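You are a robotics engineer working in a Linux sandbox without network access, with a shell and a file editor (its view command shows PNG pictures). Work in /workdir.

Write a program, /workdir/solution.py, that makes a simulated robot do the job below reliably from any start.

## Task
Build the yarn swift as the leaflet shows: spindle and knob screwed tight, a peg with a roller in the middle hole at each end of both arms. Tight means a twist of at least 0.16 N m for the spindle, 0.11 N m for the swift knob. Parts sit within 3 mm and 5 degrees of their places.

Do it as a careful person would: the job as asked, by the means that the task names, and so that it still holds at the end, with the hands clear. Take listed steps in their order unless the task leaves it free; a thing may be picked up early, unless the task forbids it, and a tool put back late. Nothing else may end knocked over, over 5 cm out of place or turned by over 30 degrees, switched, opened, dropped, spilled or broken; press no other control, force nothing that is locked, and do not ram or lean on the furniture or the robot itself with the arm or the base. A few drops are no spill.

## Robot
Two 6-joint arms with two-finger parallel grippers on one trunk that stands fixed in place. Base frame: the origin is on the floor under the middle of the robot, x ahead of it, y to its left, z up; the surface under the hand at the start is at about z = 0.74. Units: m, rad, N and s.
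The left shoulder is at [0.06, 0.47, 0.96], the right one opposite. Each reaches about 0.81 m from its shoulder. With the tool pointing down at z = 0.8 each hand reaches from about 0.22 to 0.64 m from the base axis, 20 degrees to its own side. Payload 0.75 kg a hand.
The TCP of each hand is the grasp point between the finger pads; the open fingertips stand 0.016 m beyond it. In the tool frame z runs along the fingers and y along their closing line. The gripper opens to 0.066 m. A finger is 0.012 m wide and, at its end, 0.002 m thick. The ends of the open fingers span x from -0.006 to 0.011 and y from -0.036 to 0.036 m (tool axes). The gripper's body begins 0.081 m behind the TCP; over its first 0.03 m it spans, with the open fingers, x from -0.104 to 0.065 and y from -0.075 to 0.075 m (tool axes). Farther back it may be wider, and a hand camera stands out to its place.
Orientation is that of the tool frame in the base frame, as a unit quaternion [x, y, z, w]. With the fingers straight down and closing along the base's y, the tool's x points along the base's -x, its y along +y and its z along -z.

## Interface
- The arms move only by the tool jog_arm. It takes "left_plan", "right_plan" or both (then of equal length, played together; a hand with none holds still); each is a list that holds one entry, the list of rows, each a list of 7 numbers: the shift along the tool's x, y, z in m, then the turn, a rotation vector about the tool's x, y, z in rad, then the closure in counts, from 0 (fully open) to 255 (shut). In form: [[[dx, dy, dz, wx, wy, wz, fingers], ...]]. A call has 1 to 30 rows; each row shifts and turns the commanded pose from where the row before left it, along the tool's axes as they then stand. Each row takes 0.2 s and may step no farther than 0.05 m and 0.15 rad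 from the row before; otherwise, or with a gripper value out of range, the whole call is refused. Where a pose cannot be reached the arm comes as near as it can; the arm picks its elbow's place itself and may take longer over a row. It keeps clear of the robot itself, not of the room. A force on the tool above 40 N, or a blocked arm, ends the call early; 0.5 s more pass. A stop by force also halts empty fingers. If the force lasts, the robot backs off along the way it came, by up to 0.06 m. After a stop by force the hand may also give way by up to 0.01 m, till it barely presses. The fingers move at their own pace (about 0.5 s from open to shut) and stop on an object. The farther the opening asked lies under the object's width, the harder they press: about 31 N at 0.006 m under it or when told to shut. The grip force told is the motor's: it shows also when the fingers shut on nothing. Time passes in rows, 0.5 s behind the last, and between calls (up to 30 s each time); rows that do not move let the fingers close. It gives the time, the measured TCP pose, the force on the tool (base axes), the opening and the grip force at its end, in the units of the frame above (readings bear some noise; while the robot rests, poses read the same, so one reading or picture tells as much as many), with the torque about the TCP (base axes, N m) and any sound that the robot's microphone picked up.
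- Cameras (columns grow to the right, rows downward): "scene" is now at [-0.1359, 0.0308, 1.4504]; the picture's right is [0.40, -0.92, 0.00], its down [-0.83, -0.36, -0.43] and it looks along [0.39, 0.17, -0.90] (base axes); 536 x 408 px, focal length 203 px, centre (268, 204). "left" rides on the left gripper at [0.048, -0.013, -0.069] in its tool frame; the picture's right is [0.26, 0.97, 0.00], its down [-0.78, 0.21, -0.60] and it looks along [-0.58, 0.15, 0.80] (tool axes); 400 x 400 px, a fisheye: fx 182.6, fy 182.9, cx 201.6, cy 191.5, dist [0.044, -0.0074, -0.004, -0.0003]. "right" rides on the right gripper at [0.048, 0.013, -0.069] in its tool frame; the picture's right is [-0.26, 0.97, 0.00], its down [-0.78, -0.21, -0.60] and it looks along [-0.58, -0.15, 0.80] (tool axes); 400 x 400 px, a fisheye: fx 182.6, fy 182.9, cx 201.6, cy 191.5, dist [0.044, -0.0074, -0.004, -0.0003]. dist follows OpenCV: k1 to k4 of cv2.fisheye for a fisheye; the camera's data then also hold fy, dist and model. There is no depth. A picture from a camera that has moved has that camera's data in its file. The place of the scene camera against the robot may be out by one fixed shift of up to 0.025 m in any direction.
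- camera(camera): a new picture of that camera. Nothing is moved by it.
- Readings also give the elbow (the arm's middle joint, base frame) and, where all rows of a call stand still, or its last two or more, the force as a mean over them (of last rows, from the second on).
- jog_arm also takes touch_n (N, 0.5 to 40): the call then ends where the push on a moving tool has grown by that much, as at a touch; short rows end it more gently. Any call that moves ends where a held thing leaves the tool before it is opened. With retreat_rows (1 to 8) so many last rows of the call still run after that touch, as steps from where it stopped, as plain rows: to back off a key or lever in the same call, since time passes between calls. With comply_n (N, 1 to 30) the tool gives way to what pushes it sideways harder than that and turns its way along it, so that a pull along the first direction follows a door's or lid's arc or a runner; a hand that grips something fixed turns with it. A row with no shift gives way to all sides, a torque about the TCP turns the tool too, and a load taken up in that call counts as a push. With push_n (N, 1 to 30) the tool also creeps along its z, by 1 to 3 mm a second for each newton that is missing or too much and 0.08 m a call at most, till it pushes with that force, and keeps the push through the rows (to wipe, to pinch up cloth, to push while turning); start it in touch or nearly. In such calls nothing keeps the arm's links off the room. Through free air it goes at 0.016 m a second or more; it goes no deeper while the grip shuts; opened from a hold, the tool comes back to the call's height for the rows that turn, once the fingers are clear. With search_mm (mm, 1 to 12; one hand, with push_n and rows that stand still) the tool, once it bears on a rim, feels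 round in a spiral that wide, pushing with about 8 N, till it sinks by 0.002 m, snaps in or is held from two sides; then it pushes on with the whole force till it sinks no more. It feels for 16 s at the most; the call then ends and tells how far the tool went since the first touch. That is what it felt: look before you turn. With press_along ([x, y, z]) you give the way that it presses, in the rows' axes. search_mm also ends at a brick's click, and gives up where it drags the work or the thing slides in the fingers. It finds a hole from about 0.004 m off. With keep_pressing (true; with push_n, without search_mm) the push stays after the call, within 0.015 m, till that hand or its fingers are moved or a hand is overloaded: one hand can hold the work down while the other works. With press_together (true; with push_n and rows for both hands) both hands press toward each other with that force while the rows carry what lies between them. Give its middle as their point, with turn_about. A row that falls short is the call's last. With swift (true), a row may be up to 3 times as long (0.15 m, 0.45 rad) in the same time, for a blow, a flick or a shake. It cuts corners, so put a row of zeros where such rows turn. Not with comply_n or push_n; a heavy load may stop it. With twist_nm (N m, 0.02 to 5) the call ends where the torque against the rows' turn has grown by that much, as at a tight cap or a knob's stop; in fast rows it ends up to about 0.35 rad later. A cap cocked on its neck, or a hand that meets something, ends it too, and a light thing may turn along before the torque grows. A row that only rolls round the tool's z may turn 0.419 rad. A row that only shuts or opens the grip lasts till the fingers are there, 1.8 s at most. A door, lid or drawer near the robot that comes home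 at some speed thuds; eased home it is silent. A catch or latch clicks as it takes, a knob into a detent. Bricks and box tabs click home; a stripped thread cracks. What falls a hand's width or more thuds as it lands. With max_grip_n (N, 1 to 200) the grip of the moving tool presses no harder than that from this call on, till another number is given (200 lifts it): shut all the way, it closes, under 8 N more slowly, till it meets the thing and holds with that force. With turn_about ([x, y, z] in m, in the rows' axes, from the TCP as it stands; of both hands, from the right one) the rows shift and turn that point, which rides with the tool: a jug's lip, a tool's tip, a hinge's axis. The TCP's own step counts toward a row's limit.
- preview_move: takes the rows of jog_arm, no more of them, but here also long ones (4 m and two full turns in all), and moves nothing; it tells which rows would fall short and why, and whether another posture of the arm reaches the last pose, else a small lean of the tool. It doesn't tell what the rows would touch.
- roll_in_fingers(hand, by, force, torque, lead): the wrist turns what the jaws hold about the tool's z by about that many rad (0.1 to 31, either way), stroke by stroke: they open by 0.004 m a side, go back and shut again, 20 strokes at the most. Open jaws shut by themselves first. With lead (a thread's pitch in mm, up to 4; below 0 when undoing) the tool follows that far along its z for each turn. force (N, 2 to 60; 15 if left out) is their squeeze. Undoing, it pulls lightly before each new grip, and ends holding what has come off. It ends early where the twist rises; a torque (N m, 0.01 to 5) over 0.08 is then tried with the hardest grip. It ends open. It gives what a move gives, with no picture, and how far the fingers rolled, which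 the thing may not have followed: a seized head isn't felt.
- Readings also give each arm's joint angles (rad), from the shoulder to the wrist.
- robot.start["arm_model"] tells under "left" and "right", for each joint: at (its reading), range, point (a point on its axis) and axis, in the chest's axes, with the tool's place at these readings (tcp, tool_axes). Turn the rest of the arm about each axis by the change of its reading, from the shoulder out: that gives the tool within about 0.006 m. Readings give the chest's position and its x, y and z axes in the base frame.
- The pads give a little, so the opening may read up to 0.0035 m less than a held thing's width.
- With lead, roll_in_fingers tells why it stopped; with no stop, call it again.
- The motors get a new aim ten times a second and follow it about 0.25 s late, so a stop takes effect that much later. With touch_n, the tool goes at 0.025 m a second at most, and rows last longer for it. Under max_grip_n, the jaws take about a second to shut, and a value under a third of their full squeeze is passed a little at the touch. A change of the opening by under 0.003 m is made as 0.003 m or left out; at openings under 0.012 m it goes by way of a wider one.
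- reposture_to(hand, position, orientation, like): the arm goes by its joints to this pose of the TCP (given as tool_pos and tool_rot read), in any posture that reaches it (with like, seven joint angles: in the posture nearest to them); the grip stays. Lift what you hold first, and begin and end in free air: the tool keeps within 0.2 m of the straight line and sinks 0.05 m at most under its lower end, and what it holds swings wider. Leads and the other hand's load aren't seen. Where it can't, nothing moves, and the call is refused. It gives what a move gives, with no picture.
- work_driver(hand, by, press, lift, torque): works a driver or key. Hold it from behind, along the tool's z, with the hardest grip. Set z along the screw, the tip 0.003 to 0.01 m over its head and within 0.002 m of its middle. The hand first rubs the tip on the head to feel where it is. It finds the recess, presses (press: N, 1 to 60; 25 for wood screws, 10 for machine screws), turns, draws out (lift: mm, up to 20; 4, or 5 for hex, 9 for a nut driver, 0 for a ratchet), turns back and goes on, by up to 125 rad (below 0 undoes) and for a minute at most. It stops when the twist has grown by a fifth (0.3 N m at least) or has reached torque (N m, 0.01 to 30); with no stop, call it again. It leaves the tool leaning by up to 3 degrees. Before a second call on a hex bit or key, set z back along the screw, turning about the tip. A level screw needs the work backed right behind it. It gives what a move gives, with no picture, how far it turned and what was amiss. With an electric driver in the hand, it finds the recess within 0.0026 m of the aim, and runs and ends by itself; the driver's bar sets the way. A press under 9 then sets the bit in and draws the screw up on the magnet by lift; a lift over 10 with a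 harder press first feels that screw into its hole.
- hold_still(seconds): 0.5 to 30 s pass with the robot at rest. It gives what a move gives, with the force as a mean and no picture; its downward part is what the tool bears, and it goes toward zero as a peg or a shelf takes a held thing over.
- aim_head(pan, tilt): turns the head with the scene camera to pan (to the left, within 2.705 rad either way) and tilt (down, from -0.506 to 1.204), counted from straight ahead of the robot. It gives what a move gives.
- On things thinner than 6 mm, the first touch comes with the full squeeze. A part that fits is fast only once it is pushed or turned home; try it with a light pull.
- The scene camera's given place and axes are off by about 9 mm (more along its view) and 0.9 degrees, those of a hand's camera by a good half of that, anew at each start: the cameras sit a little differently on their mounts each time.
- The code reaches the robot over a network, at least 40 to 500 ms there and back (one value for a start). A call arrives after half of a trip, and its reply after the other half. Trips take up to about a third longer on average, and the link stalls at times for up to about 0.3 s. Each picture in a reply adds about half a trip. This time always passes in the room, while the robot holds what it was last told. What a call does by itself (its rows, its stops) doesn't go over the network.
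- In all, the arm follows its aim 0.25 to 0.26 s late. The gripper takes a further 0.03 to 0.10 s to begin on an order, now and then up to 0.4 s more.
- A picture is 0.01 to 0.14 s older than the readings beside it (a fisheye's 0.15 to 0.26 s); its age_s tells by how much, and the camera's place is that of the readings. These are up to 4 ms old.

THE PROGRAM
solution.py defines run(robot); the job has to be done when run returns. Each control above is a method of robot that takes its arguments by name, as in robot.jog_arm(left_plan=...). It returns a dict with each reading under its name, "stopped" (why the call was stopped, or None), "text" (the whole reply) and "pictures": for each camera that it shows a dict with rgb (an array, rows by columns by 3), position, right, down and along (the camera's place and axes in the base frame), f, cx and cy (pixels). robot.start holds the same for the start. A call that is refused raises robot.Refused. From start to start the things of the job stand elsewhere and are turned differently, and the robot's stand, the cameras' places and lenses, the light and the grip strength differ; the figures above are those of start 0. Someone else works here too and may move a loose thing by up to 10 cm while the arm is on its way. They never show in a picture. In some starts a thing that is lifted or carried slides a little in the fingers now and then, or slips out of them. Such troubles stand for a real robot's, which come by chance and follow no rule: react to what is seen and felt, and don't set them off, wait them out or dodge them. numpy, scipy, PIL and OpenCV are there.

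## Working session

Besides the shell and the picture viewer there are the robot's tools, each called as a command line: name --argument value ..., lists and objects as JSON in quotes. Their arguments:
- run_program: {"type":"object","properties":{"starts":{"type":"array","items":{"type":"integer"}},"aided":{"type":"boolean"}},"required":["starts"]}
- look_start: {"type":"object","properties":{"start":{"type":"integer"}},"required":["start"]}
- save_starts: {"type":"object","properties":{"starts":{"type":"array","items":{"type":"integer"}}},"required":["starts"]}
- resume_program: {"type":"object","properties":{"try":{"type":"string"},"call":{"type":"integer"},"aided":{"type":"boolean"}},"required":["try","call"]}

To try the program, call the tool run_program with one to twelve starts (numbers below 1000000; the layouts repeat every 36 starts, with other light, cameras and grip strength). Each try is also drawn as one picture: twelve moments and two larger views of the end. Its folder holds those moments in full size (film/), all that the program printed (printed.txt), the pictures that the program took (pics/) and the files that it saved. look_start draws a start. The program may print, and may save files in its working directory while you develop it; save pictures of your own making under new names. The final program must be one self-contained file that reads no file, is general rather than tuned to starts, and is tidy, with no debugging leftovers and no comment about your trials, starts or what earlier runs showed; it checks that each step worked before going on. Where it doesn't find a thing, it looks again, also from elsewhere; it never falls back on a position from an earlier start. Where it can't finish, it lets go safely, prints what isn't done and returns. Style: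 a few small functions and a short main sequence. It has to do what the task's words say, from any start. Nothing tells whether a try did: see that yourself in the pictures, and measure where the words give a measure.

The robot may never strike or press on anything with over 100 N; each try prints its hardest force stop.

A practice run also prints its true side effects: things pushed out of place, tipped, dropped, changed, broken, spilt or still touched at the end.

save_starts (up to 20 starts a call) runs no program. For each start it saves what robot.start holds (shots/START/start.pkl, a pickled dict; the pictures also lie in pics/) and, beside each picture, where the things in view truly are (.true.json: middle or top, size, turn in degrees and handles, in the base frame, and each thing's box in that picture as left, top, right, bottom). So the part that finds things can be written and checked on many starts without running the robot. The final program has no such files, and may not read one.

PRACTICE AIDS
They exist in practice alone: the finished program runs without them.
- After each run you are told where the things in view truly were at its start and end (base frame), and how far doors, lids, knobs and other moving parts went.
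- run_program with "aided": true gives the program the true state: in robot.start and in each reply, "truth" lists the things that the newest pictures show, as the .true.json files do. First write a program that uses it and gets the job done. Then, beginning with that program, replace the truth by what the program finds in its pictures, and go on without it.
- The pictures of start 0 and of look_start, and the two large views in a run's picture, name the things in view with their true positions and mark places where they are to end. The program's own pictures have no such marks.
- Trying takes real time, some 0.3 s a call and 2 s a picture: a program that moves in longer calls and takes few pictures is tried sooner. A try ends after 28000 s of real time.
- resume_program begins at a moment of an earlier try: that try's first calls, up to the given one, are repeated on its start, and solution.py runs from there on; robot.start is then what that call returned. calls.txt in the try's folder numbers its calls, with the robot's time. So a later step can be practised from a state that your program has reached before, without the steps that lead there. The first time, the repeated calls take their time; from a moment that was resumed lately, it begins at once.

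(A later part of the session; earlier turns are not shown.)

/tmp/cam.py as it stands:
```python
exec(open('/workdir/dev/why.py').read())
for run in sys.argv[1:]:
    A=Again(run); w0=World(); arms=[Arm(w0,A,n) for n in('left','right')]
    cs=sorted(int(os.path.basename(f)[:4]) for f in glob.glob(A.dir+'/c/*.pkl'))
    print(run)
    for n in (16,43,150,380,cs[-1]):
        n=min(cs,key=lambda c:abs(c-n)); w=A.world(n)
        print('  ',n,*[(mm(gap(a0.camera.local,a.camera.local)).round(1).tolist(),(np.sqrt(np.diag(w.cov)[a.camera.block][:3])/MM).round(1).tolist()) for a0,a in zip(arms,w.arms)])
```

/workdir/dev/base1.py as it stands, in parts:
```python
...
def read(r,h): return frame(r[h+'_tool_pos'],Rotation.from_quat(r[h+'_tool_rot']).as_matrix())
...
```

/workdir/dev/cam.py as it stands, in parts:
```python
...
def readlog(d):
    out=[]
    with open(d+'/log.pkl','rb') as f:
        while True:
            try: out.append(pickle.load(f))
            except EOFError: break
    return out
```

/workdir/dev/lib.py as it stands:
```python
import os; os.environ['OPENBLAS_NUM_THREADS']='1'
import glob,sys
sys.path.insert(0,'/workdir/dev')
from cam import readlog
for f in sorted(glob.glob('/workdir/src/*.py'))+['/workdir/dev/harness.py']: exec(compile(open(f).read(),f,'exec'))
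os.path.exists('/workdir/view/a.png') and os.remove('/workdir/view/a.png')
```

run_program --starts '[3601,3604,3607,3610,3613,3616,3619,3622,3625,3628,3631,3634]' --aided true

```text
start 3601: the program ran to its end; ended at 2746 s after 1556 calls; force stops 0; side effects: none; picture: runs/060_start3601/film.png
truly, at the start (base frame, m): swift base middle [0.378, 0.127, 0.75], turned -2.0 degrees; cross foot middle [0.529, 0.287, 0.75], turned 62.0 degrees; riser sleeve middle [0.421, -0.24, 0.75], turned -114.0 degrees; thrust washer middle [0.545, 0.031, 0.744], turned -179.0 degrees; pale arm middle [0.517, 0.518, 0.75], turned 2.0 degrees; red arm middle [0.455, 0.593, 0.75], turned -3.0 degrees; top washer middle [0.323, -0.176, 0.744], turned 158.0 degrees; wooden peg middle [0.565, -0.145, 0.786], turned -85.0 degrees; yarn roller middle [0.401, 0.004, 0.765], turned -3.0 degrees; wooden peg middle [0.569, -0.19, 0.786], turned -85.0 degrees; yarn roller middle [0.474, -0.016, 0.765], turned 18.0 degrees; wooden peg middle [0.573, -0.235, 0.786], turned -85.0 degrees; yarn roller middle [0.281, -0.121, 0.765], turned -85.0 degrees; wooden peg middle [0.577, -0.28, 0.786], turned -85.0 degrees; yarn roller middle [0.492, -0.111, 0.765], turned -73.0 degrees; spindle middle [0.556, 0.039, 0.753], turned 168.0 degrees
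truly, at the end (base frame, m): swift base middle [0.405, 0.173, 0.75], turned -122.0 degrees; cross foot middle [0.405, 0.172, 0.75], turned -31.0 degrees; pale arm middle [0.405, 0.173, 0.814], turned -125.0 degrees; red arm middle [0.405, 0.173, 0.814], turned -34.0 degrees; wooden peg middle [0.32, 0.051, 0.851], turned -32.0 degrees; yarn roller middle [0.53, 0.089, 0.849], turned 56.0 degrees; yarn roller middle [0.32, 0.051, 0.849], turned 108.0 degrees; wooden peg middle [0.491, 0.297, 0.851], turned 134.0 degrees; yarn roller middle [0.281, 0.256, 0.849], turned 155.0 degrees; wooden peg middle [0.281, 0.256, 0.851], turned 172.0 degrees; yarn roller middle [0.491, 0.297, 0.849], turned 134.0 degrees; swift knob middle [0.405, 0.173, 0.844], turned 58.0 degrees; peg block middle [0.563, -0.194, 0.751], turned -86.0 degrees

start 3604: the program ran to its end; ended at 617 s after 300 calls; force stops 0; side effects: none; picture: runs/060_start3604/film.png
truly, at the start (base frame, m): swift base middle [0.51, 0.313, 0.75], turned -119.0 degrees; cross foot middle [0.333, 0.541, 0.75], turned -176.0 degrees; riser sleeve middle [0.358, 0.385, 0.75], turned -13.0 degrees; thrust washer middle [0.34, 0.268, 0.744], turned 106.0 degrees; pale arm middle [0.401, 0.681, 0.75], turned 9.0 degrees; red arm middle [0.358, 0.84, 0.75], turned 163.0 degrees; top washer middle [0.283, -0.146, 0.744], turned 71.0 degrees; wooden peg middle [0.485, 0.063, 0.786], turned -81.0 degrees; yarn roller middle [0.301, 0.103, 0.765], turned -101.0 degrees; wooden peg middle [0.492, 0.018, 0.786], turned -81.0 degrees; yarn roller middle [0.394, 0.158, 0.765], turned -99.0 degrees; wooden peg middle [0.499, -0.026, 0.786], turned -81.0 degrees; yarn roller middle [0.324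, -0.01, 0.765], turned -68.0 degrees; wooden peg middle [0.506, -0.07, 0.786], turned -81.0 degrees; yarn roller middle [0.407, -0.05, 0.765], turned -113.0 degrees; spindle middle [0.612, 0.119, 0.751], turned -68.0 degrees
truly, at the end (base frame, m): swift base middle [0.403, 0.274, 0.75], turned 56.0 degrees; cross foot middle [0.403, 0.274, 0.75], turned 146.0 degrees; riser sleeve middle [0.358, 0.385, 0.75], turned -13.0 degrees; thrust washer middle [0.312, 0.043, 0.744], turned 93.0 degrees; pale arm middle [0.401, 0.681, 0.75], turned 9.0 degrees; red arm middle [0.358, 0.84, 0.75], turned 163.0 degrees; top washer middle [0.283, -0.146, 0.744], turned 71.0 degrees; wooden peg middle [0.485, 0.063, 0.786], turned -81.0 degrees; yarn roller middle [0.301, 0.103, 0.765], turned -101.0 degrees; wooden peg middle [0.492, 0.018, 0.786], turned -81.0 degrees; yarn roller middle [0.394, 0.158, 0.765], turned -99.0 degrees; wooden peg middle [0.499, -0.026, 0.786], turned -81.0 degrees; yarn roller middle [0.324, -0.01, 0.765], turned -68.0 degrees; wooden peg middle [0.506, -0.07, 0.786], turned -81.0 degrees; yarn roller middle [0.407, -0.05, 0.765], turned -113.0 degrees; spindle middle [0.425, 0.275, 0.766], turned 112.0 degrees
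FAILED too much trouble

start 3607: the program ran to its end; ended at 2233 s after 1315 calls; force stops 0; side effects: none; picture: runs/060_start3607/film.png
truly, at the start (base frame, m): swift base middle [0.578, 0.231, 0.75], turned -177.0 degrees; cross foot middle [0.561, 0.431, 0.75], turned -166.0 degrees; riser sleeve middle [0.294, -0.087, 0.75], turned 81.0 degrees; thrust washer middle [0.396, -0.009, 0.744], turned 87.0 degrees; pale arm middle [0.601, 0.584, 0.75], turned -5.0 degrees; red arm middle [0.543, 0.684, 0.75], turned -5.0 degrees; top washer middle [0.462, 0.03, 0.744], turned -128.0 degrees; wooden peg middle [0.549, -0.075, 0.786], turned -109.0 degrees; yarn roller middle [0.536, 0.133, 0.765], turned -127.0 degrees; wooden peg middle [0.534, -0.117, 0.786], turned -109.0 degrees; yarn roller middle [0.571, 0.05, 0.765], turned -63.0 degrees; wooden peg middle [0.518, -0.16, 0.786], turned -109.0 degrees; yarn roller middle [0.433, -0.096, 0.765], turned -88.0 degrees; wooden peg middle [0.503, -0.202, 0.786], turned -109.0 degrees; yarn roller middle [0.355, -0.106, 0.765], turned -64.0 degrees; spindle middle [0.564, -0.032, 0.796], turned -109.0 degrees
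truly, at the end (base frame, m): swift base middle [0.405, 0.153, 0.75], turned -127.0 degrees; cross foot middle [0.405, 0.153, 0.75], turned 144.0 degrees; pale arm middle [0.406, 0.153, 0.814], turned -129.0 degrees; red arm middle [0.406, 0.153, 0.814], turned -40.0 degrees; wooden peg middle [0.311, 0.037, 0.851], turned -68.0 degrees; yarn roller middle [0.311, 0.037, 0.849], turned -103.0 degrees; wooden peg middle [0.521, 0.056, 0.851], turned 23.0 degrees; yarn roller middle [0.291, 0.25, 0.849], turned 180.0 degrees; yarn roller middle [0.501, 0.27, 0.849], turned 132.0 degrees; yarn roller middle [0.521, 0.056, 0.849], turned 42.0 degrees; swift knob middle [0.405, 0.153, 0.844], turned -151.0 degrees; peg block middle [0.529, -0.121, 0.751], turned -111.0 degrees

start 3610: the program ran to its end; ended at 2548 s after 1501 calls; force stops 1, the hardest at 40 N; side effects: none; picture: runs/060_start3610/film.png
truly, at the start (base frame, m): swift base middle [0.43, 0.343, 0.75], turned -158.0 degrees; cross foot middle [0.42, 0.131, 0.75], turned -158.0 degrees; riser sleeve middle [0.309, 0.235, 0.75], turned -125.0 degrees; thrust washer middle [0.273, -0.227, 0.744], turned -27.0 degrees; pale arm middle [0.395, 0.487, 0.75], turned 7.0 degrees; red arm middle [0.462, 0.663, 0.75], turned -14.0 degrees; top washer middle [0.423, -0.079, 0.744], turned -35.0 degrees; wooden peg middle [0.582, -0.091, 0.786], turned -88.0 degrees; yarn roller middle [0.307, 0.031, 0.765], turned 167.0 degrees; wooden peg middle [0.584, -0.136, 0.786], turned -88.0 degrees; yarn roller middle [0.327, -0.083, 0.765], turned -99.0 degrees; wooden peg middle [0.585, -0.181, 0.786], turned -88.0 degrees; yarn roller middle [0.383, -0.164, 0.765], turned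 -87.0 degrees; wooden peg middle [0.586, -0.226, 0.786], turned -88.0 degrees; yarn roller middle [0.378, -0.24, 0.765], turned -81.0 degrees; spindle middle [0.581, -0.046, 0.796], turned -88.0 degrees
truly, at the end (base frame, m): swift base middle [0.41, 0.179, 0.75], turned -153.0 degrees; cross foot middle [0.41, 0.179, 0.75], turned 117.0 degrees; pale arm middle [0.41, 0.179, 0.814], turned 26.0 degrees; red arm middle [0.41, 0.179, 0.814], turned -65.0 degrees; yarn roller middle [0.546, 0.244, 0.849], turned -151.0 degrees; yarn roller middle [0.275, 0.114, 0.849], turned -95.0 degrees; wooden peg middle [0.546, 0.244, 0.851], turned 76.0 degrees; yarn roller middle [0.348, 0.315, 0.849], turned -134.0 degrees; wooden peg middle [0.348, 0.315, 0.851], turned 125.0 degrees; yarn roller middle [0.472, 0.042, 0.849], turned -15.0 degrees; swift knob middle [0.41, 0.179, 0.844], turned -167.0 degrees; peg block middle [0.58, -0.142, 0.751], turned -89.0 degrees; succulent middle [0.743, 0.695, 0.792], turned -79.0 degrees

start 3613: the program ran to its end; ended at 1985 s after 1182 calls; force stops 0; side effects: none; picture: runs/060_start3613/film.png
truly, at the start (base frame, m): swift base middle [0.457, 0.21, 0.75], turned 86.0 degrees; cross foot middle [0.535, 0.4, 0.75], turned -180.0 degrees; riser sleeve middle [0.598, 0.064, 0.75], turned 45.0 degrees; thrust washer middle [0.3, 0.208, 0.744], turned -179.0 degrees; pale arm middle [0.467, 0.476, 0.75], turned -170.0 degrees; red arm middle [0.402, 0.607, 0.75], turned 5.0 degrees; top washer middle [0.334, -0.176, 0.744], turned 15.0 degrees; wooden peg middle [0.534, -0.058, 0.786], turned -90.0 degrees; yarn roller middle [0.432, -0.004, 0.765], turned -97.0 degrees; wooden peg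 middle [0.534, -0.103, 0.786], turned -90.0 degrees; yarn roller middle [0.426, -0.1, 0.765], turned -91.0 degrees; wooden peg middle [0.533, -0.148, 0.786], turned -90.0 degrees; yarn roller middle [0.463, -0.237, 0.765], turned -87.0 degrees; wooden peg middle [0.533, -0.193, 0.786], turned -90.0 degrees; yarn roller middle [0.599, -0.261, 0.765], turned -171.0 degrees; spindle middle [0.661, -0.073, 0.751], turned -25.0 degrees
truly, at the end (base frame, m): swift base middle [0.395, 0.131, 0.75], turned 74.0 degrees; cross foot middle [0.395, 0.131, 0.75], turned 165.0 degrees; riser sleeve middle [0.395, 0.131, 0.786], turned 14.0 degrees; thrust washer middle [0.395, 0.131, 0.8], turned 149.0 degrees; pale arm middle [0.395, 0.131, 0.814], turned 165.0 degrees; red arm middle [0.395, 0.131, 0.814], turned 76.0 degrees; top washer middle [0.395, 0.131, 0.828], turned 57.0 degrees; wooden peg middle [0.541, 0.092, 0.851], turned 16.0 degrees; yarn roller middle [0.432, -0.004, 0.765], turned -97.0 degrees; wooden peg middle [0.431, 0.277, 0.851], turned 108.0 degrees; yarn roller middle [0.426, -0.1, 0.765], turned -91.0 degrees; wooden peg middle [0.25, 0.17, 0.851], turned -142.0 degrees; yarn roller middle [0.463, -0.237, 0.765], turned -87.0 degrees; wooden peg middle [0.532, -0.145, 0.767], turned 167.0 degrees; yarn roller middle [0.599, -0.261, 0.765], turned -171.0 degrees; spindle middle [0.395, 0.131, 0.794], turned -114.0 degrees
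FAILED too much trouble

start 3616: the program ran to its end; ended at 2519 s after 1188 calls; force stops 0; side effects: none; picture: runs/060_start3616/film.png
truly, at the start (base frame, m): swift base middle [0.395, 0.25, 0.75], turned 102.0 degrees; cross foot middle [0.566, 0.253, 0.75], turned -91.0 degrees; riser sleeve middle [0.359, -0.126, 0.75], turned 112.0 degrees; thrust washer middle [0.525, 0.049, 0.744], turned 157.0 degrees; pale arm middle [0.532, 0.604, 0.75], turned -13.0 degrees; red arm middle [0.514, 0.714, 0.75], turned -12.0 degrees; top washer middle [0.378, -0.311, 0.744], turned 168.0 degrees; wooden peg middle [0.5, -0.069, 0.786], turned -92.0 degrees; yarn roller middle [0.388, 0.052, 0.765], turned -101.0 degrees; wooden peg middle [0.499, -0.114, 0.786], turned -92.0 degrees; yarn roller middle [0.415, -0.003, 0.765], turned -99.0 degrees; wooden peg middle [0.497, -0.159, 0.786], turned -92.0 degrees; yarn roller middle [0.255, 0.013, 0.765], turned -109.0 degrees; wooden peg middle [0.496, -0.204, 0.786], turned -92.0 degrees; yarn roller middle [0.34, -0.068, 0.765], turned -101.0 degrees; spindle middle [0.623, 0.058, 0.751], turned -77.0 degrees
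truly, at the end (base frame, m): swift base middle [0.39, 0.119, 0.75], turned -140.0 degrees; cross foot middle [0.39, 0.119, 0.75], turned 130.0 degrees; pale arm middle [0.39, 0.119, 0.814], turned -140.0 degrees; red arm middle [0.39, 0.119, 0.814], turned -50.0 degrees; wooden peg middle [0.505, 0.214, 0.851], turned -161.0 degrees; yarn roller middle [0.422, 0.471, 0.765], turned -101.0 degrees; wooden peg middle [0.294, 0.235, 0.851], turned -152.0 degrees; yarn roller middle [0.412, 0.015, 0.755], turned -128.0 degrees; wooden peg middle [0.273, 0.023, 0.852], turned -104.0 degrees; yarn roller middle [0.254, 0.013, 0.765], turned -110.0 degrees; wooden peg middle [0.491, -0.208, 0.786], turned -92.0 degrees; yarn roller middle [0.34, -0.068, 0.765], turned -101.0 degrees; swift knob middle [0.39, 0.119, 0.844], turned -63.0 degrees; peg block middle [0.493, -0.118, 0.751], turned -92.0 degrees
FAILED too much trouble

start 3619: the program ran to its end; ended at 2277 s after 1394 calls; force stops 0; side effects: none; picture: runs/060_start3619/film.png
truly, at the start (base frame, m): swift base middle [0.556, 0.12, 0.75], turned -22.0 degrees; cross foot middle [0.56, 0.32, 0.75], turned -150.0 degrees; riser sleeve middle [0.583, 0.018, 0.75], turned -46.0 degrees; thrust washer middle [0.352, -0.086, 0.744], turned 166.0 degrees; pale arm middle [0.618, 0.49, 0.75], turned -5.0 degrees; red arm middle [0.571, 0.581, 0.75], turned -12.0 degrees; top washer middle [0.562, -0.363, 0.744], turned -108.0 degrees; wooden peg middle [0.568, -0.129, 0.786], turned -93.0 degrees; yarn roller middle [0.293, -0.016, 0.765], turned -77.0 degrees; wooden peg middle [0.565, -0.174, 0.786], turned -93.0 degrees; yarn roller middle [0.442, -0.112, 0.765], turned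 -86.0 degrees; wooden peg middle [0.563, -0.219, 0.786], turned -93.0 degrees; yarn roller middle [0.349, -0.175, 0.765], turned -84.0 degrees; wooden peg middle [0.56, -0.264, 0.786], turned -93.0 degrees; yarn roller middle [0.447, -0.207, 0.765], turned 113.0 degrees; spindle middle [0.498, -0.086, 0.751], turned -14.0 degrees
truly, at the end (base frame, m): swift base middle [0.42, 0.148, 0.75], turned -140.0 degrees; cross foot middle [0.42, 0.148, 0.75], turned 131.0 degrees; pale arm middle [0.421, 0.148, 0.814], turned 41.0 degrees; red arm middle [0.421, 0.148, 0.814], turned 130.0 degrees; wooden peg middle [0.307, 0.049, 0.851], turned -33.0 degrees; yarn roller middle [0.307, 0.049, 0.849], turned -104.0 degrees; wooden peg middle [0.517, 0.033, 0.851], turned 73.0 degrees; yarn roller middle [0.324, 0.262, 0.849], turned -149.0 degrees; wooden peg middle [0.534, 0.246, 0.851], turned 132.0 degrees; yarn roller middle [0.534, 0.246, 0.849], turned 91.0 degrees; wooden peg middle [0.324, 0.262, 0.851], turned -159.0 degrees; yarn roller middle [0.517, 0.033, 0.849], turned -134.0 degrees; swift knob middle [0.42, 0.148, 0.844], turned -25.0 degrees; peg block middle [0.561, -0.177, 0.751], turned -93.0 degrees

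start 3622: the program ran to its end; ended at 1332 s after 759 calls; force stops 0; side effects: none; picture: runs/060_start3622/film.png
truly, at the start (base frame, m): swift base middle [0.348, 0.278, 0.75], turned -93.0 degrees; cross foot middle [0.474, 0.315, 0.75], turned -93.0 degrees; riser sleeve middle [0.258, 0.33, 0.75], turned 149.0 degrees; thrust washer middle [0.289, -0.019, 0.744], turned -122.0 degrees; pale arm middle [0.529, 0.588, 0.75], turned 4.0 degrees; red arm middle [0.379, 0.742, 0.75], turned 13.0 degrees; top washer middle [0.283, 0.193, 0.744], turned 90.0 degrees; wooden peg middle [0.527, 0.076, 0.786], turned -96.0 degrees; yarn roller middle [0.371, 0.091, 0.765], turned -94.0 degrees; wooden peg middle [0.523, 0.031, 0.786], turned -96.0 degrees; yarn roller middle [0.432, 0.017, 0.765], turned -85.0 degrees; wooden peg middle [0.519, -0.014, 0.786], turned -96.0 degrees; yarn roller middle [0.443, 0.069, 0.765], turned -82.0 degrees; wooden peg middle [0.514, -0.059, 0.786], turned -96.0 degrees; yarn roller middle [0.497, -0.12, 0.765], turned -65.0 degrees; spindle middle [0.532, 0.12, 0.796], turned -96.0 degrees
truly, at the end (base frame, m): swift base middle [0.394, 0.255, 0.75], turned -98.0 degrees; cross foot middle [0.394, 0.255, 0.75], turned -7.0 degrees; thrust washer middle [0.394, 0.255, 0.8], turned -132.0 degrees; pale arm middle [0.394, 0.255, 0.814], turned -98.0 degrees; red arm middle [0.396, 0.533, 0.75], turned 13.0 degrees; top washer middle [0.283, 0.193, 0.744], turned 90.0 degrees; wooden peg middle [0.526, 0.076, 0.786], turned -95.0 degrees; yarn roller middle [0.365, -0.018, 0.765], turned -110.0 degrees; wooden peg middle [0.522, 0.031, 0.786], turned -95.0 degrees; yarn roller middle [0.432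, 0.017, 0.765], turned -85.0 degrees; wooden peg middle [0.518, -0.014, 0.786], turned -95.0 degrees; yarn roller middle [0.443, 0.069, 0.765], turned -82.0 degrees; wooden peg middle [0.515, -0.059, 0.786], turned -95.0 degrees; yarn roller middle [0.497, -0.12, 0.765], turned -65.0 degrees; spindle middle [0.394, 0.255, 0.794], turned -76.0 degrees; swift knob middle [0.294, 0.005, 0.75], turned -39.0 degrees
FAILED too much trouble

start 3625: the program ran to its end; ended at 2094 s after 1277 calls; force stops 0; side effects: none; picture: runs/060_start3625/film.png
truly, at the start (base frame, m): swift base middle [0.361, 0.258, 0.75], turned 70.0 degrees; cross foot middle [0.481, 0.326, 0.75], turned 86.0 degrees; riser sleeve middle [0.359, -0.011, 0.75], turned 77.0 degrees; thrust washer middle [0.226, -0.065, 0.744], turned -77.0 degrees; pale arm middle [0.433, 0.575, 0.75], turned -1.0 degrees; red arm middle [0.408, 0.655, 0.75], turned -5.0 degrees; top washer middle [0.373, -0.286, 0.744], turned -120.0 degrees; wooden peg middle [0.487, -0.049, 0.786], turned -92.0 degrees; yarn roller middle [0.315, 0.071, 0.765], turned -126.0 degrees; wooden peg middle [0.485, -0.094, 0.786], turned -92.0 degrees; yarn roller middle [0.383, -0.064, 0.765], turned -93.0 degrees; wooden peg middle [0.483, -0.139, 0.786], turned -92.0 degrees; yarn roller middle [0.236, 0.019, 0.765], turned -82.0 degrees; wooden peg middle [0.481, -0.184, 0.786], turned -92.0 degrees; yarn roller middle [0.335, -0.144, 0.765], turned -132.0 degrees; spindle middle [0.504, 0.094, 0.751], turned -11.0 degrees
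truly, at the end (base frame, m): swift base middle [0.4, 0.188, 0.75], turned 83.0 degrees; cross foot middle [0.4, 0.188, 0.75], turned 173.0 degrees; thrust washer middle [0.4, 0.188, 0.8], turned 121.0 degrees; pale arm middle [0.4, 0.188, 0.814], turned -98.0 degrees; red arm middle [0.4, 0.188, 0.814], turned -8.0 degrees; top washer middle [0.4, 0.188, 0.828], turned -108.0 degrees; wooden peg middle [0.38, 0.039, 0.851], turned -80.0 degrees; yarn roller middle [0.548, 0.167, 0.849], turned -29.0 degrees; wooden peg middle [0.548, 0.167, 0.851], turned -7.0 degrees; yarn roller middle [0.252, 0.209, 0.849], turned -178.0 degrees; yarn roller middle [0.38, 0.039, 0.849], turned -12.0 degrees; yarn roller middle [0.421, 0.336, 0.849], turned 102.0 degrees; spindle middle [0.4, 0.188, 0.794], turned 108.0 degrees; swift knob middle [0.4, 0.188, 0.844], turned -149.0 degrees; peg block middle [0.479, -0.098, 0.751], turned -92.0 degrees; succulent middle [0.764, 0.745, 0.792], turned -80.0 degrees

start 3628: the program ran to its end; ended at 2891 s after 1692 calls; force stops 0; side effects: none; picture: runs/060_start3628/film.png
truly, at the start (base frame, m): swift base middle [0.351, 0.261, 0.75], turned -80.0 degrees; cross foot middle [0.493, 0.245, 0.75], turned -76.0 degrees; riser sleeve middle [0.307, -0.225, 0.75], turned -89.0 degrees; thrust washer middle [0.241, 0.128, 0.744], turned 44.0 degrees; pale arm middle [0.453, 0.571, 0.75], turned 1.0 degrees; red arm middle [0.477, 0.685, 0.75], turned -20.0 degrees; top washer middle [0.316, -0.162, 0.744], turned 112.0 degrees; wooden peg middle [0.516, -0.028, 0.786], turned -93.0 degrees; yarn roller middle [0.33, 0.052, 0.765], turned -104.0 degrees; wooden peg middle [0.514, -0.073, 0.786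], turned -93.0 degrees; yarn roller middle [0.431, 0.085, 0.765], turned -107.0 degrees; wooden peg middle [0.511, -0.118, 0.786], turned -93.0 degrees; yarn roller middle [0.338, -0.067, 0.765], turned -72.0 degrees; wooden peg middle [0.509, -0.163, 0.786], turned -93.0 degrees; yarn roller middle [0.411, -0.198, 0.765], turned -116.0 degrees; spindle middle [0.399, -0.003, 0.751], turned 155.0 degrees
truly, at the end (base frame, m): swift base middle [0.38, 0.211, 0.75], turned -109.0 degrees; cross foot middle [0.38, 0.212, 0.75], turned 161.0 degrees; thrust washer middle [0.38, 0.212, 0.8], turned -156.0 degrees; pale arm middle [0.38, 0.212, 0.814], turned -112.0 degrees; red arm middle [0.38, 0.212, 0.814], turned -22.0 degrees; top washer middle [0.38, 0.212, 0.828], turned -52.0 degrees; wooden peg middle [0.323, 0.073, 0.851], turned -100.0 degrees; yarn roller middle [0.242, 0.269, 0.849], turned -78.0 degrees; wooden peg middle [0.519, 0.154, 0.851], turned -7.0 degrees; yarn roller middle [0.323, 0.073, 0.849], turned 139.0 degrees; yarn roller middle [0.437, 0.35, 0.849], turned -161.0 degrees; yarn roller middle [0.52, 0.154, 0.849], turned 26.0 degrees; spindle middle [0.38, 0.211, 0.794], turned 156.0 degrees; swift knob middle [0.38, 0.211, 0.844], turned 63.0 degrees; peg block middle [0.51, -0.079, 0.751], turned -94.0 degrees

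start 3631: the program ran to its end; ended at 1584 s after 999 calls; force stops 0; side effects: swift peg1 is still touched; picture: runs/060_start3631/film.png
truly, at the start (base frame, m): swift base middle [0.44, 0.347, 0.75], turned 58.0 degrees; cross foot middle [0.512, 0.557, 0.75], turned -170.0 degrees; riser sleeve middle [0.267, 0.416, 0.75], turned -105.0 degrees; thrust washer middle [0.238, 0.011, 0.744], turned 41.0 degrees; pale arm middle [0.361, 0.653, 0.75], turned 4.0 degrees; red arm middle [0.4, 0.835, 0.75], turned 144.0 degrees; top washer middle [0.356, 0.164, 0.744], turned -118.0 degrees; wooden peg middle [0.482, 0.104, 0.786], turned -86.0 degrees; yarn roller middle [0.253, 0.185, 0.765], turned -83.0 degrees; wooden peg middle [0.485, 0.059, 0.786], turned -86.0 degrees; yarn roller middle [0.416, 0.047, 0.765], turned -86.0 degrees; wooden peg middle [0.488, 0.014, 0.786], turned -86.0 degrees; yarn roller middle [0.329, -0.052, 0.765], turned -98.0 degrees; wooden peg middle [0.492, -0.031, 0.786], turned -86.0 degrees; yarn roller middle [0.423, -0.127, 0.765], turned -61.0 degrees; spindle middle [0.585, 0.149, 0.751], turned -31.0 degrees
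truly, at the end (base frame, m): swift base middle [0.406, 0.331, 0.75], turned 89.0 degrees; cross foot middle [0.406, 0.331, 0.75], turned -179.0 degrees; pale arm middle [0.406, 0.331, 0.814], turned -178.0 degrees; red arm middle [0.406, 0.331, 0.814], turned 91.0 degrees; wooden peg middle [0.255, 0.324, 0.851], turned -178.0 degrees; yarn roller middle [0.253, 0.185, 0.765], turned -83.0 degrees; wooden peg middle [0.476, 0.108, 0.813], turned -85.0 degrees; yarn roller middle [0.416, 0.047, 0.765], turned -86.0 degrees; wooden peg middle [0.486, 0.017, 0.786], turned -85.0 degrees; yarn roller middle [0.329, -0.052, 0.765], turned -98.0 degrees; wooden peg middle [0.49, -0.028, 0.786], turned -85.0 degrees; yarn roller middle [0.303, 0.013, 0.765], turned -52.0 degrees; swift knob middle [0.406, 0.331, 0.844], turned 169.0 degrees; peg block middle [0.481, 0.062, 0.751], turned -85.0 degrees; yarn swift leaflet middle [0.746, 0.313, 0.873], turned -87.0 degrees
FAILED too much trouble

start 3634: the program ran to its end; ended at 2029 s after 1195 calls; force stops 0; side effects: none; picture: runs/060_start3634/film.png
truly, at the start (base frame, m): swift base middle [0.498, 0.135, 0.75], turned -55.0 degrees; cross foot middle [0.593, 0.347, 0.75], turned -4.0 degrees; riser sleeve middle [0.319, 0.006, 0.75], turned -78.0 degrees; thrust washer middle [0.43, -0.086, 0.744], turned -32.0 degrees; pale arm middle [0.519, 0.407, 0.75], turned -2.0 degrees; red arm middle [0.503, 0.477, 0.75], turned -1.0 degrees; top washer middle [0.289, -0.092, 0.744], turned 101.0 degrees; wooden peg middle [0.621, -0.155, 0.786], turned -119.0 degrees; yarn roller middle [0.357, -0.122, 0.765], turned -75.0 degrees; wooden peg middle [0.599, -0.195, 0.786], turned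 -119.0 degrees; yarn roller middle [0.431, -0.226, 0.765], turned -68.0 degrees; wooden peg middle [0.578, -0.234, 0.786], turned -119.0 degrees; yarn roller middle [0.478, -0.327, 0.765], turned -107.0 degrees; wooden peg middle [0.556, -0.274, 0.786], turned -119.0 degrees; yarn roller middle [0.359, -0.323, 0.765], turned -102.0 degrees; spindle middle [0.731, -0.181, 0.751], turned -123.0 degrees
truly, at the end (base frame, m): swift base middle [0.422, 0.133, 0.75], turned -115.0 degrees; cross foot middle [0.422, 0.133, 0.75], turned -24.0 degrees; pale arm middle [0.423, 0.133, 0.814], turned -23.0 degrees; red arm middle [0.423, 0.133, 0.814], turned 69.0 degrees; wooden peg middle [0.284, 0.191, 0.851], turned -10.0 degrees; yarn roller middle [0.357, -0.122, 0.765], turned -75.0 degrees; wooden peg middle [0.478, 0.273, 0.851], turned -85.0 degrees; yarn roller middle [0.431, -0.226, 0.765], turned -68.0 degrees; wooden peg middle [0.562, 0.075, 0.851], turned -154.0 degrees; yarn roller middle [0.478, -0.327, 0.765], turned -107.0 degrees; wooden peg middle [0.541, -0.435, 0.745], turned -29.0 degrees; yarn roller middle [0.359, -0.323, 0.765], turned -102.0 degrees; swift knob middle [0.422, 0.133, 0.844], turned -106.0 degrees; peg block middle [0.597, -0.197, 0.751], turned 60.0 degrees; yarn swift leaflet middle [0.82, 0.072, 0.873], turned -95.0 degrees
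FAILED too much trouble
```

```bash
cd /workdir; for d in runs/060_*; do echo "== ${d##*start} $(grep -c MISSING $d/log.txt)"; grep -E "DROPPED|FAILED|DRAG|FINISHED|held thing|slipped|limit at" $d/log.txt | grep -v CALL | sed 's/  */ /g; s/\[ /[/g; s/; the commanded.*//; s/TROUBLE stopped in //' | awk '/DROPPED/{d=1; print; next} /held thing|slipped/{if(d){d=0; next}} {print}' | sed -E 's/ [0-9]+ [0-9]+ \[[^]]*\]//; s/DROPPED //' | cut -c1-110; done
```

```text
== 3601 52
[159 302] spindle ([0.412, 0.237, 0.761], -30.0, 78)
[581 1070] thrust washer ([0.546, 0.029, 0.744], -180.0, 0)
[661 1194] swift knob None
[775 1375] top washer ([0.286, 0.136, 0.744], 26.0, 0)
[1254 2194] wooden peg ([0.3, -0.11, 0.745], 42.0, 90)
[1499 2637] yarn roller ([0.41, -0.013, 0.755], -28.0, 90)
[1556 2745] FINISHED real 3423
== 3604 51
[84 165] swift base ([0.397, 0.275, 0.754], -120.0, 90)
[184 323] spindle ([0.425, 0.275, 0.766], 112.0, 66)
[300 616] FAILED too much trouble
== 3607 23
[365 643] thrust washer ([0.392, 0.003, 0.744], 89.0, 0)
[418 718] swift knob ([0.327, -0.312, 0.75], -106.0, 0)
[518 884] red arm ([0.496, 0.485, 0.754], -70.0, 90)
[1315 2233] FINISHED real 2915
== 3610 17
[446 710] swift knob ([0.293, -0.199, 0.75], -90.0, 0)
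[525 831] red arm ([0.305, 0.3, 0.75], 58.0, 0)
[955 1554] wooden peg ([0.582, -0.231, 0.786], -89.0, 0)
[1080 1797] row 4 (right hand): the force on the tool passed its limit at 40 N (the readings are from after th
[1176 1984] wooden peg ([0.402, -0.144, 0.745], -176.0, 90)
[1377 2333] yarn roller ([0.398, 0.107, 0.755], -1.0, 90)
[1501 2548] FINISHED real 3477
== 3613 18
[139 272] spindle ([0.368, -0.016, 0.761], -24.0, 77)
[396 691] riser sleeve ([0.577, 0.067, 0.75], 58.0, 0)
[452 773] thrust washer ([0.3, 0.209, 0.744], 177.0, 0)
[507 857] top washer ([0.337, -0.177, 0.744], 13.0, 0)
[1075 1827] wooden peg ([0.532, -0.145, 0.767], 167.0, 90)
[1182 1985] FAILED too much trouble
== 3616 46
[69 174] yarn roller ([0.516, 0.127, 0.755], -110.0, 90)
[189 419] spindle ([0.365, 0.352, 0.751], -170.0, 98)
[421 862] riser sleeve ([0.363, -0.157, 0.752], -21.0, 90)
[870 1745] wooden peg ([0.293, 0.034, 0.745], -116.0, 90)
[1021 2088] wooden peg ([0.358, -0.003, 0.745], -127.0, 90)
[1101 2281] row 6 (right hand): the held thing left the tool
[1188 2518] FAILED too much trouble
== 3619 26
[171 315] spindle ([0.385, 0.083, 0.766], -89.0, 66)
[551 948] swift knob ([0.309, -0.249, 0.75], -78.0, 0)
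[1167 1915] yarn roller ([0.44, -0.026, 0.765], -73.0, 0)
[1394 2277] FINISHED real 2905
== 3622 24
[604 977] swift knob None
[684 1111] red arm ([0.396, 0.533, 0.75], 13.0, 180)
[759 1332] FAILED too much trouble
== 3625 4
[374 631] thrust washer ([0.433, 0.073, 0.744], -178.0, 0)
[433 712] top washer ([0.366, -0.281, 0.744], -124.0, 0)
[593 950] swift knob ([0.267, -0.061, 0.75], 69.0, 0)
[1277 2094] FINISHED real 2740
== 3628 8
[62 146] yarn roller ([0.431, 0.085, 0.765], -107.0, 0)
[113 245] swift base ([0.351, 0.261, 0.75], -80.0, 0)
[194 383] spindle ([0.399, -0.003, 0.751], 155.0, 98)
[522 906] riser sleeve ([0.307, -0.225, 0.75], -89.0, 0)
[642 1096] swift knob None
[1513 2581] yarn roller ([0.396, 0.055, 0.765], -60.0, 0)
[1692 2891] FINISHED real 3706
== 3631 8
[106 199] swift base ([0.403, 0.36, 0.75], 111.0, 0)
[152 264] cross foot ([0.475, 0.5, 0.75], -171.0, 0)
[203 345] spindle ([0.51, 0.38, 0.751], 117.0, 98)
[510 823] yarn roller ([0.419, -0.126, 0.765], -62.0, 0)
[616 978] top washer ([0.347, 0.168, 0.744], -117.0, 0)
[999 1584] FAILED too much trouble
== 3634 57
[176 357] spindle ([0.479, -0.003, 0.751], -102.0, 98)
[261 523] peg block None
[634 1133] top washer ([0.277, 0.014, 0.744], -168.0, 0)
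[688 1210] swift knob None
[1195 2028] FAILED too much trouble
```

```bash
cd /workdir && H=16 W=150 dev/l 60 3631 940 975; echo; H=44 W=150 dev/l 60 3616 1086 1190 "SEEN\|approach\|SPOT\|VOTES\|MISSING\|at grasp\|CALL"; echo;  H=14 W=170 dev/l 60 3610 1066 1084 "SEEN\|approach\|SPOT\|VOTES\|CALL"
```

```text
[941 1491] TROUBLE the wooden peg is not where it was thought to be
[947 1501] WATCHED -0.541 [1, 0, 0] 16.602 0.927 [-0.3 0. -0.2 0. 0.3 -0. ]
[949 1505] TROUBLE the wooden peg is not where it was thought to be
[955 1515] WATCHED -0.647 [1, 0, 0] 23.937 0.987 [0. 0. -0.8 -0. 0.2 0. ]
[957 1519] LINE UP [-2.2 -0.2 54.4] [0.3 0.5 -0.3]
[959 1522] TROUBLE the wooden peg is not where it was thought to be
[965 1531] WATCHED -0.648 [1, 0, 0] 21.929 1.0 [0.2 0. -0.4 -0. -0.2 0. ]
[967 1534] LINE UP [-2.1 0. 52.6] [-0.2 -0.2 -0. ]
[969 1537] TROUBLE the wooden peg is not where it was thought to be
[975 1546] WATCHED -0.649 [1, 0, 0] 19.972 0.991 [0.7 0. -0.3 -0. 0.1 0. ]

[1086 2237] press 6.5 2.157 [0.9 1.2 9.6] [0, 4, ('woo', [0.28, 0.055, 0.84], 174)]
[1087 2240] press 8.0 1.977 [-0.5 2. 12.6] [0, 5, ('woo', [0.28, 0.057, 0.84], 175)]
[1088 2243] press 9.5 1.302 [-0.3 3.3 12.4] [0, 5, ('woo', [0.279, 0.058, 0.84], 175)]
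[1089 2247] press 11.0 0.11 [-0.3 3.8 15.1] [0, 5, ('woo', [0.279, 0.059, 0.84], 175)]
[1090 2249] TROUBLE the hand fell short of its aim
[1098 2270] SHIFTED wooden peg 29.277 [0.39, 0.43, 0.37]
[1098 2270] WATCHED -0.145 [0, 4, 0] 28.464 0.59 [-7.1 -0.1 4. -0. 10.2 0. ]
[1100 2277] WEAK wooden peg 77.978 0.504 line_up held
[1100 2277] LINE UP [-11.5 24.9 47.7] [-10.3 0.9 -10.4]
[1101 2281] TROUBLE stopped in row 6 (right hand): the held thing left the tool; the commanded pose is now the measured one
[1188 2518] FAILED too much trouble

[1066 1764] LINE UP [-16.1 -9.6 6.6] [7.4 18.4 -20.1]
[1068 1767] LINE UP [-14.9 -8.8 6.8] [7.7 18.7 -20.8]
[1070 1770] LINE UP [-14.9 -6.7 7.4] [8. 19.3 -22.2]
[1072 1773] LINE UP [-16. -10.3 7.6] [9.7 21.6 -24.3]
[1074 1776] LINE UP [-17.5 -13.5 7.6] [9.7 21.9 -24.7]
[1080 1797] TROUBLE stopped in row 4 (right hand): the force on the tool passed its limit at 40 N (the readings are from after the stop); the commanded pose is now the me
```

```bash
cd /workdir && H=24 W=170 dev/l 60 3631 918 949 "approach\|SPOT\|VOTES\|at grasp\|CALL"; echo; H=26 W=130 dev/l 60 3616 1022 1086 "SEEN\|approach\|SPOT\|VOTES\|MISSING\|at grasp\|CALL\|sink"; grep "^\[1090" runs/060_start3616/log.txt | cut -c1-400; echo;  H=24 W=150 dev/l 60 3610 1030 1065 "SEEN\|approach\|SPOT\|VOTES\|CALL\|at grasp"
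```

```text
[918 1453] SEEN peg:16/0.97 roller:103/0.78 block:220/0.93 peg:18/1.00
[921 1458] SEEN roller:109/0.81 block:258/0.78 peg:34/1.00
[925 1464] GRIP wooden peg 8.5
[927 1466] SEEN roller:120/0.78 block:236/0.52
[927 1466] SEEN roller:118/0.77 block:237/0.52
[927 1466] SEEN roller:118/0.77 block:236/0.52
[927 1466] NOT SEEN wooden peg 0.0 [0.0, 0.0, 0.0]
[929 1469] SEEN foot:50/0.80 base:50/1.00 pale:82/0.94 red:267/0.84 roller:56/0.89 block:63/0.60 roller:38/0.86 peg:8/0.96 roller:69/0.89
[931 1473] SEEN foot:61/0.96 base:61/0.95 pale:93/0.92 red:174/0.75 spindle:9/0.88 knob:19/0.72 peg:21/0.98 roller:91/0.88 block:160/0.98 peg:19/1.00 roller:79/0.97 peg:2
[931 1473] WATCHED -0.541 [1, 0, 0] 20.196 0.959 [-0.1 -0. 0.8 0. -0.6 -0. ]
[933 1477] SEEN foot:53/0.81 base:51/1.00 pale:83/0.95 red:265/0.84 roller:58/0.80 block:64/0.59 roller:38/0.85 roller:70/0.90
[933 1477] SEEN foot:53/0.81 base:51/1.00 pale:83/0.95 red:265/0.84 roller:58/0.80 block:64/0.59 roller:38/0.85 roller:70/0.90
[933 1477] SEEN foot:53/0.81 base:51/1.00 pale:83/0.95 red:265/0.84 roller:58/0.80 block:64/0.59 roller:38/0.85 roller:70/0.90
[933 1477] NOT SEEN wooden peg 6.591 [0.0, 0.0, 0.0]
[933 1477] TROUBLE the wooden peg is not where it was thought to be
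[937 1482] SEEN foot:53/0.83 base:48/1.00 pale:78/0.91 red:275/0.82 roller:58/0.90 block:68/0.60 roller:40/0.91 roller:76/0.90
[937 1482] SEEN foot:53/0.82 base:48/1.00 pale:78/0.92 red:275/0.82 roller:58/0.90 block:68/0.60 roller:40/0.91 roller:76/0.90
[937 1482] SEEN foot:53/0.83 base:48/1.00 pale:78/0.91 red:275/0.82 roller:58/0.90 block:68/0.60 roller:40/0.91 roller:76/0.90
[937 1482] NOT SEEN wooden peg 7.15 [0.0, 0.0, 0.0]
[939 1487] SEEN foot:57/0.94 base:61/0.91 pale:90/0.90 red:176/0.77 spindle:8/0.93 knob:22/0.80 peg:19/0.99 roller:92/0.91 block:158/0.97 peg:20/0.97 roller:80/0.93 peg:1
[939 1487] WATCHED -0.541 [1, 0, 0] 19.007 0.897 [0.3 -0. -0. 0. -0.1 -0. ]
[941 1491] SEEN foot:52/0.83 base:48/1.00 pale:77/0.93 red:271/0.83 roller:56/0.86 block:69/0.50 roller:39/0.86 roller:73/0.93
[941 1491] SEEN foot:52/0.83 base:48/1.00 pale:77/0.93 red:271/0.83 roller:56/0.86 block:69/0.50 roller:39/0.86 roller:73/0.93
[941 1491] SEEN foot:52/0.83 base:48/1.00 pale:77/0.93 red:271/0.83 roller:56/0.86 block:69/0.50 roller:39/0.86 roller:73/0.93

[1028 2105] route wooden peg 4.985 stop 45 right pitch -90.0 width 10.0
[1040 2136] GRIP wooden peg 8.4
[1044 2142] LINE UP [-36.6 3.4 -0.7] [0.3 -0.8 -0.1]
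[1046 2146] LINE UP [-15.1 1.7 -1.5] [0.4 -0.5 -0.3]
[1053 2157] PLACED wooden peg [1.2 -1. -0. 0.1 -0. 0.2]
[1053 2157] route wooden peg 2.699 stop 0 right pitch -55.0 width 10.0
[1064 2182] GRIP wooden peg 8.4
[1070 2198] WATCHED -0.405 [1, 0, 0] 30.958 0.788 [0.9 -0. 0.9 -0.1 -1.1 0.1]
[1072 2203] LINE UP [-8.2 -4.1 41.5] [-2. 0.8 0.2]
[1074 2207] LINE UP [-7.7 -3.7 16.2] [-2.1 2. 0.1]
[1076 2211] LINE UP [-3.4 -0.5 18.8] [-0.5 0.9 0. ]
[1078 2214] LINE UP [-2.6 -0.1 19.5] [-0.1 0.5 0. ]
[1080 2218] LINE UP [-0.7 -0.2 18.6] [-0.4 0.3 0.2]
[1083 2226] press 2.0 13.375 [0.8 1.1 2.6] [0, 3, ('woo', [0.28, 0.055, 0.852], 176)]
[1084 2230] press 3.5 9.837 [0.4 3.3 3.3] [0, 4, ('woo', [0.28, 0.055, 0.847], 175)]
[1085 2233] press 5.0 4.091 [0.6 1.9 3.8] [0, 4, ('woo', [0.28, 0.054, 0.841], 174)]
[1086 2237] press 6.5 2.157 [0.9 1.2 9.6] [0, 4, ('woo', [0.28, 0.055, 0.84], 174)]
[1090 2249] CALL jog_arm {} None right hand out of reach, approached as far as the arm can: row 5 (row 5: the arm would meet the robot's body; short by 0.004 m and 0.017 rad)
[1090 2249] TROUBLE the hand fell short of its aim

[1030 1706] TROUBLE the wooden peg cannot be put in place as it is held
[1034 1716] LINE UP [-49.2 -7.9 -0.4] [-1.4 3.5 0.5]
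[1036 1718] LINE UP [-14.6 -6.6 1.7] [-0.3 -0.3 -0.6]
[1037 1720] sink 0 5.73 [0.2 -0. 0. 0.1 -0.1 0.1] [1.7 0.6 1.6]
[1038 1722] sink 0 -0.831 [-0.6 -0.2 0. 0.1 -0.1 0.3] [0.6 -0.8 3.7]
[1043 1726] PLACED wooden peg [-11.3 -4.7 0. -0. 0. 1. ]
[1043 1726] route wooden peg 3.353 stop 0 right pitch -65.0 width 10.0
[1053 1741] GRIP wooden peg 8.7
[1060 1754] WATCHED -0.775 [0, 1, 0] 29.297 0.899 [-0.1 0. 0.4 0. -0.3 -0. ]
[1062 1758] LINE UP [29.9 46.5 56.7] [-3.3 2.7 -19. ]
[1064 1761] LINE UP [-16.5 -8.6 9.2] [7. 17.9 -19.1]
```

```bash
cd /workdir && grep "route" runs/060_start3631/log.txt | tail -1; cat > /tmp/t4.py <<'EOF'
exec(open('/workdir/dev/lib.py').read())
np.set_printoptions(precision=2)
for run,ns in (('060_start3616',(1088,1089,1090)),('060_start3610',(1057,1062,1064,1070,1076))):
    L=list(readlog('/workdir/runs/'+run))
    for n in ns:
        r=L[n][2]; print(n,np.array(r['right_tool_pos'])*1000,np.delete(r['right_joint angles'],2),r['right_elbow'])
EOF
python3 /tmp/t4.py; grep -h "out of reach" runs/060_*/log.txt | cut -c1-260;  for a in "3604 184" "3613 1075" "3634 1060"; do set -- $a; echo == $1; H=14 W=140 dev/l 60 $1 $2 2000 "SEEN\|approach\|VOTES\|CALL\|at grasp\|MISSING\|LINE\|sink\|press"; done
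```

```text
[915 1448] route wooden peg 0.513 stop 0 left pitch -20.0 width 10.0
1088 [254.4  61.9 855.6] [ 1.5   0.81  1.28 -1.04  1.15  2.  ] [0.078, -0.213, 1.1241]
1089 [254.7  65.2 854.5] [ 1.5   0.83  1.23 -1.    1.17  1.93] [0.0791, -0.2101, 1.1191]
1090 [254.3  67.7 852.6] [ 1.5   0.86  1.19 -1.    1.22  1.89] [0.0779, -0.2041, 1.1111]
1057 [314.7  94.6 927. ] [ 1.35  0.62  1.41 -1.23  0.71  1.6 ] [0.1099, -0.2521, 1.169]
[1002 1652] CALL jog_arm {} None right hand out of reach, approached as far as the arm can: row 5 (row 5: the arm would meet the robot's body; short by 0.003 m and 0.017 rad)
[1027 1702] CALL jog_arm {} None right hand out of reach, approached as far as the arm can: row 6 (row 6: the arm would meet the robot's body; short by 0.013 m and 0.035 rad)
[1090 1816] CALL jog_arm {} None right hand out of reach, approached as far as the arm can: row 5 (row 5: the arm would meet the robot's body; short by 0.012 m and 0.122 rad) | the right wrist leant on something, up to 9 N | stops so far: 1, the hardest at 40 
[1090 2249] CALL jog_arm {} None right hand out of reach, approached as far as the arm can: row 5 (row 5: the arm would meet the robot's body; short by 0.004 m and 0.017 rad)
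== 3604
[184 323] DROPPED spindle 23 66 [390. 307. 821.] ([0.425, 0.275, 0.766], 112.0, 66)
[184 323] TROUBLE the spindle has slipped out
[297 609] SPOT spindle [0.31, 0.29, 0.29] 17.591 0.729 [467. 262. 751.] [0.75, 0.64] True
[297 609] route spindle 6.148 stop 22 left pitch -90.0 width 28.0
[300 616] TROUBLE the spindle is not where it was thought to be
[300 616] FAILED too much trouble
== 3613
[1075 1827] DROPPED wooden peg 5 11 [466. -100. 865.] ([0.532, -0.145, 0.767], 167.0, 90)
[1075 1827] TROUBLE the wooden peg has slipped out
[1087 1848] SPOT wooden peg [0.24, 0.24, 0.22] 10.175 0.811 [539. -148. 786.] None <<run_path>.Part object at 0x7f613ad8fe30>
[1087 1848] route wooden peg 0.463 stop 0 right pitch -10.0 width 10.0
[1090 1851] WEAK wooden peg 13.838 0.268 reach_for peg block
[1093 1856] WEAK wooden peg 27.132 0.0 reach_for peg block
[1097 1862] GRIP wooden peg 0.0
[1097 1862] TROUBLE the wooden peg is not where it was thought to be
[1104 1871] route wooden peg 0.469 stop 0 right pitch -10.0 width 10.0
[1107 1875] WEAK wooden peg 11.901 0.565 reach_for peg block
[1110 1880] WEAK wooden peg 25.293 0.037 reach_for peg block
[1114 1886] GRIP wooden peg 0.0
[1114 1886] TROUBLE the wooden peg is not where it was thought to be
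[1121 1895] route wooden peg 0.483 stop 0 right pitch -10.0 width 10.0
== 3634
[1073 1853] PLACED wooden peg [0. -0. 0.4 0.3 0.2 0. ]
[1073 1853] CHECKPOINT done wooden peg
[1080 1861] PRESSED [0. -0. 0.8 0.3 0.1 0. ] [0, 0, ('woo', [0.363, -0.006, 0.851], 1)]
[1091 1885] TURNED 92.625
[1091 1885] route wooden peg 0.455 stop 0 right pitch -10.0 width 10.0
[1096 1899] WEAK wooden peg 8.504 0.0 reach_for peg block
[1099 1904] WEAK wooden peg 24.093 0.033 reach_for peg block
[1103 1909] GRIP wooden peg 0.0
[1103 1909] TROUBLE the wooden peg is not where it was thought to be
[1108 1915] SPOT wooden peg [0.77, 0.32] 9.171 0.792 [616. -148. 787.] None <<run_path>.Part object at 0x7f8cb2993e30>
[1108 1915] route wooden peg 0.883 stop 0 right pitch -20.0 width 10.0
[1111 1918] WEAK wooden peg 12.086 0.538 reach_for peg block
[1114 1923] WEAK wooden peg 20.581 0.037 reach_for peg block
[1118 1929] GRIP wooden peg 0.0Traceback (most recent call last):
  File "/tmp/t4.py", line 6, in <module>
    r=L[n][2]; print(n,np.array(r['right_tool_pos'])*1000,np.delete(r['right_joint angles'],2),r['right_elbow'])
                                ~^^^^^^^^^^^^^^^^^^
KeyError: 'right_tool_pos'
```

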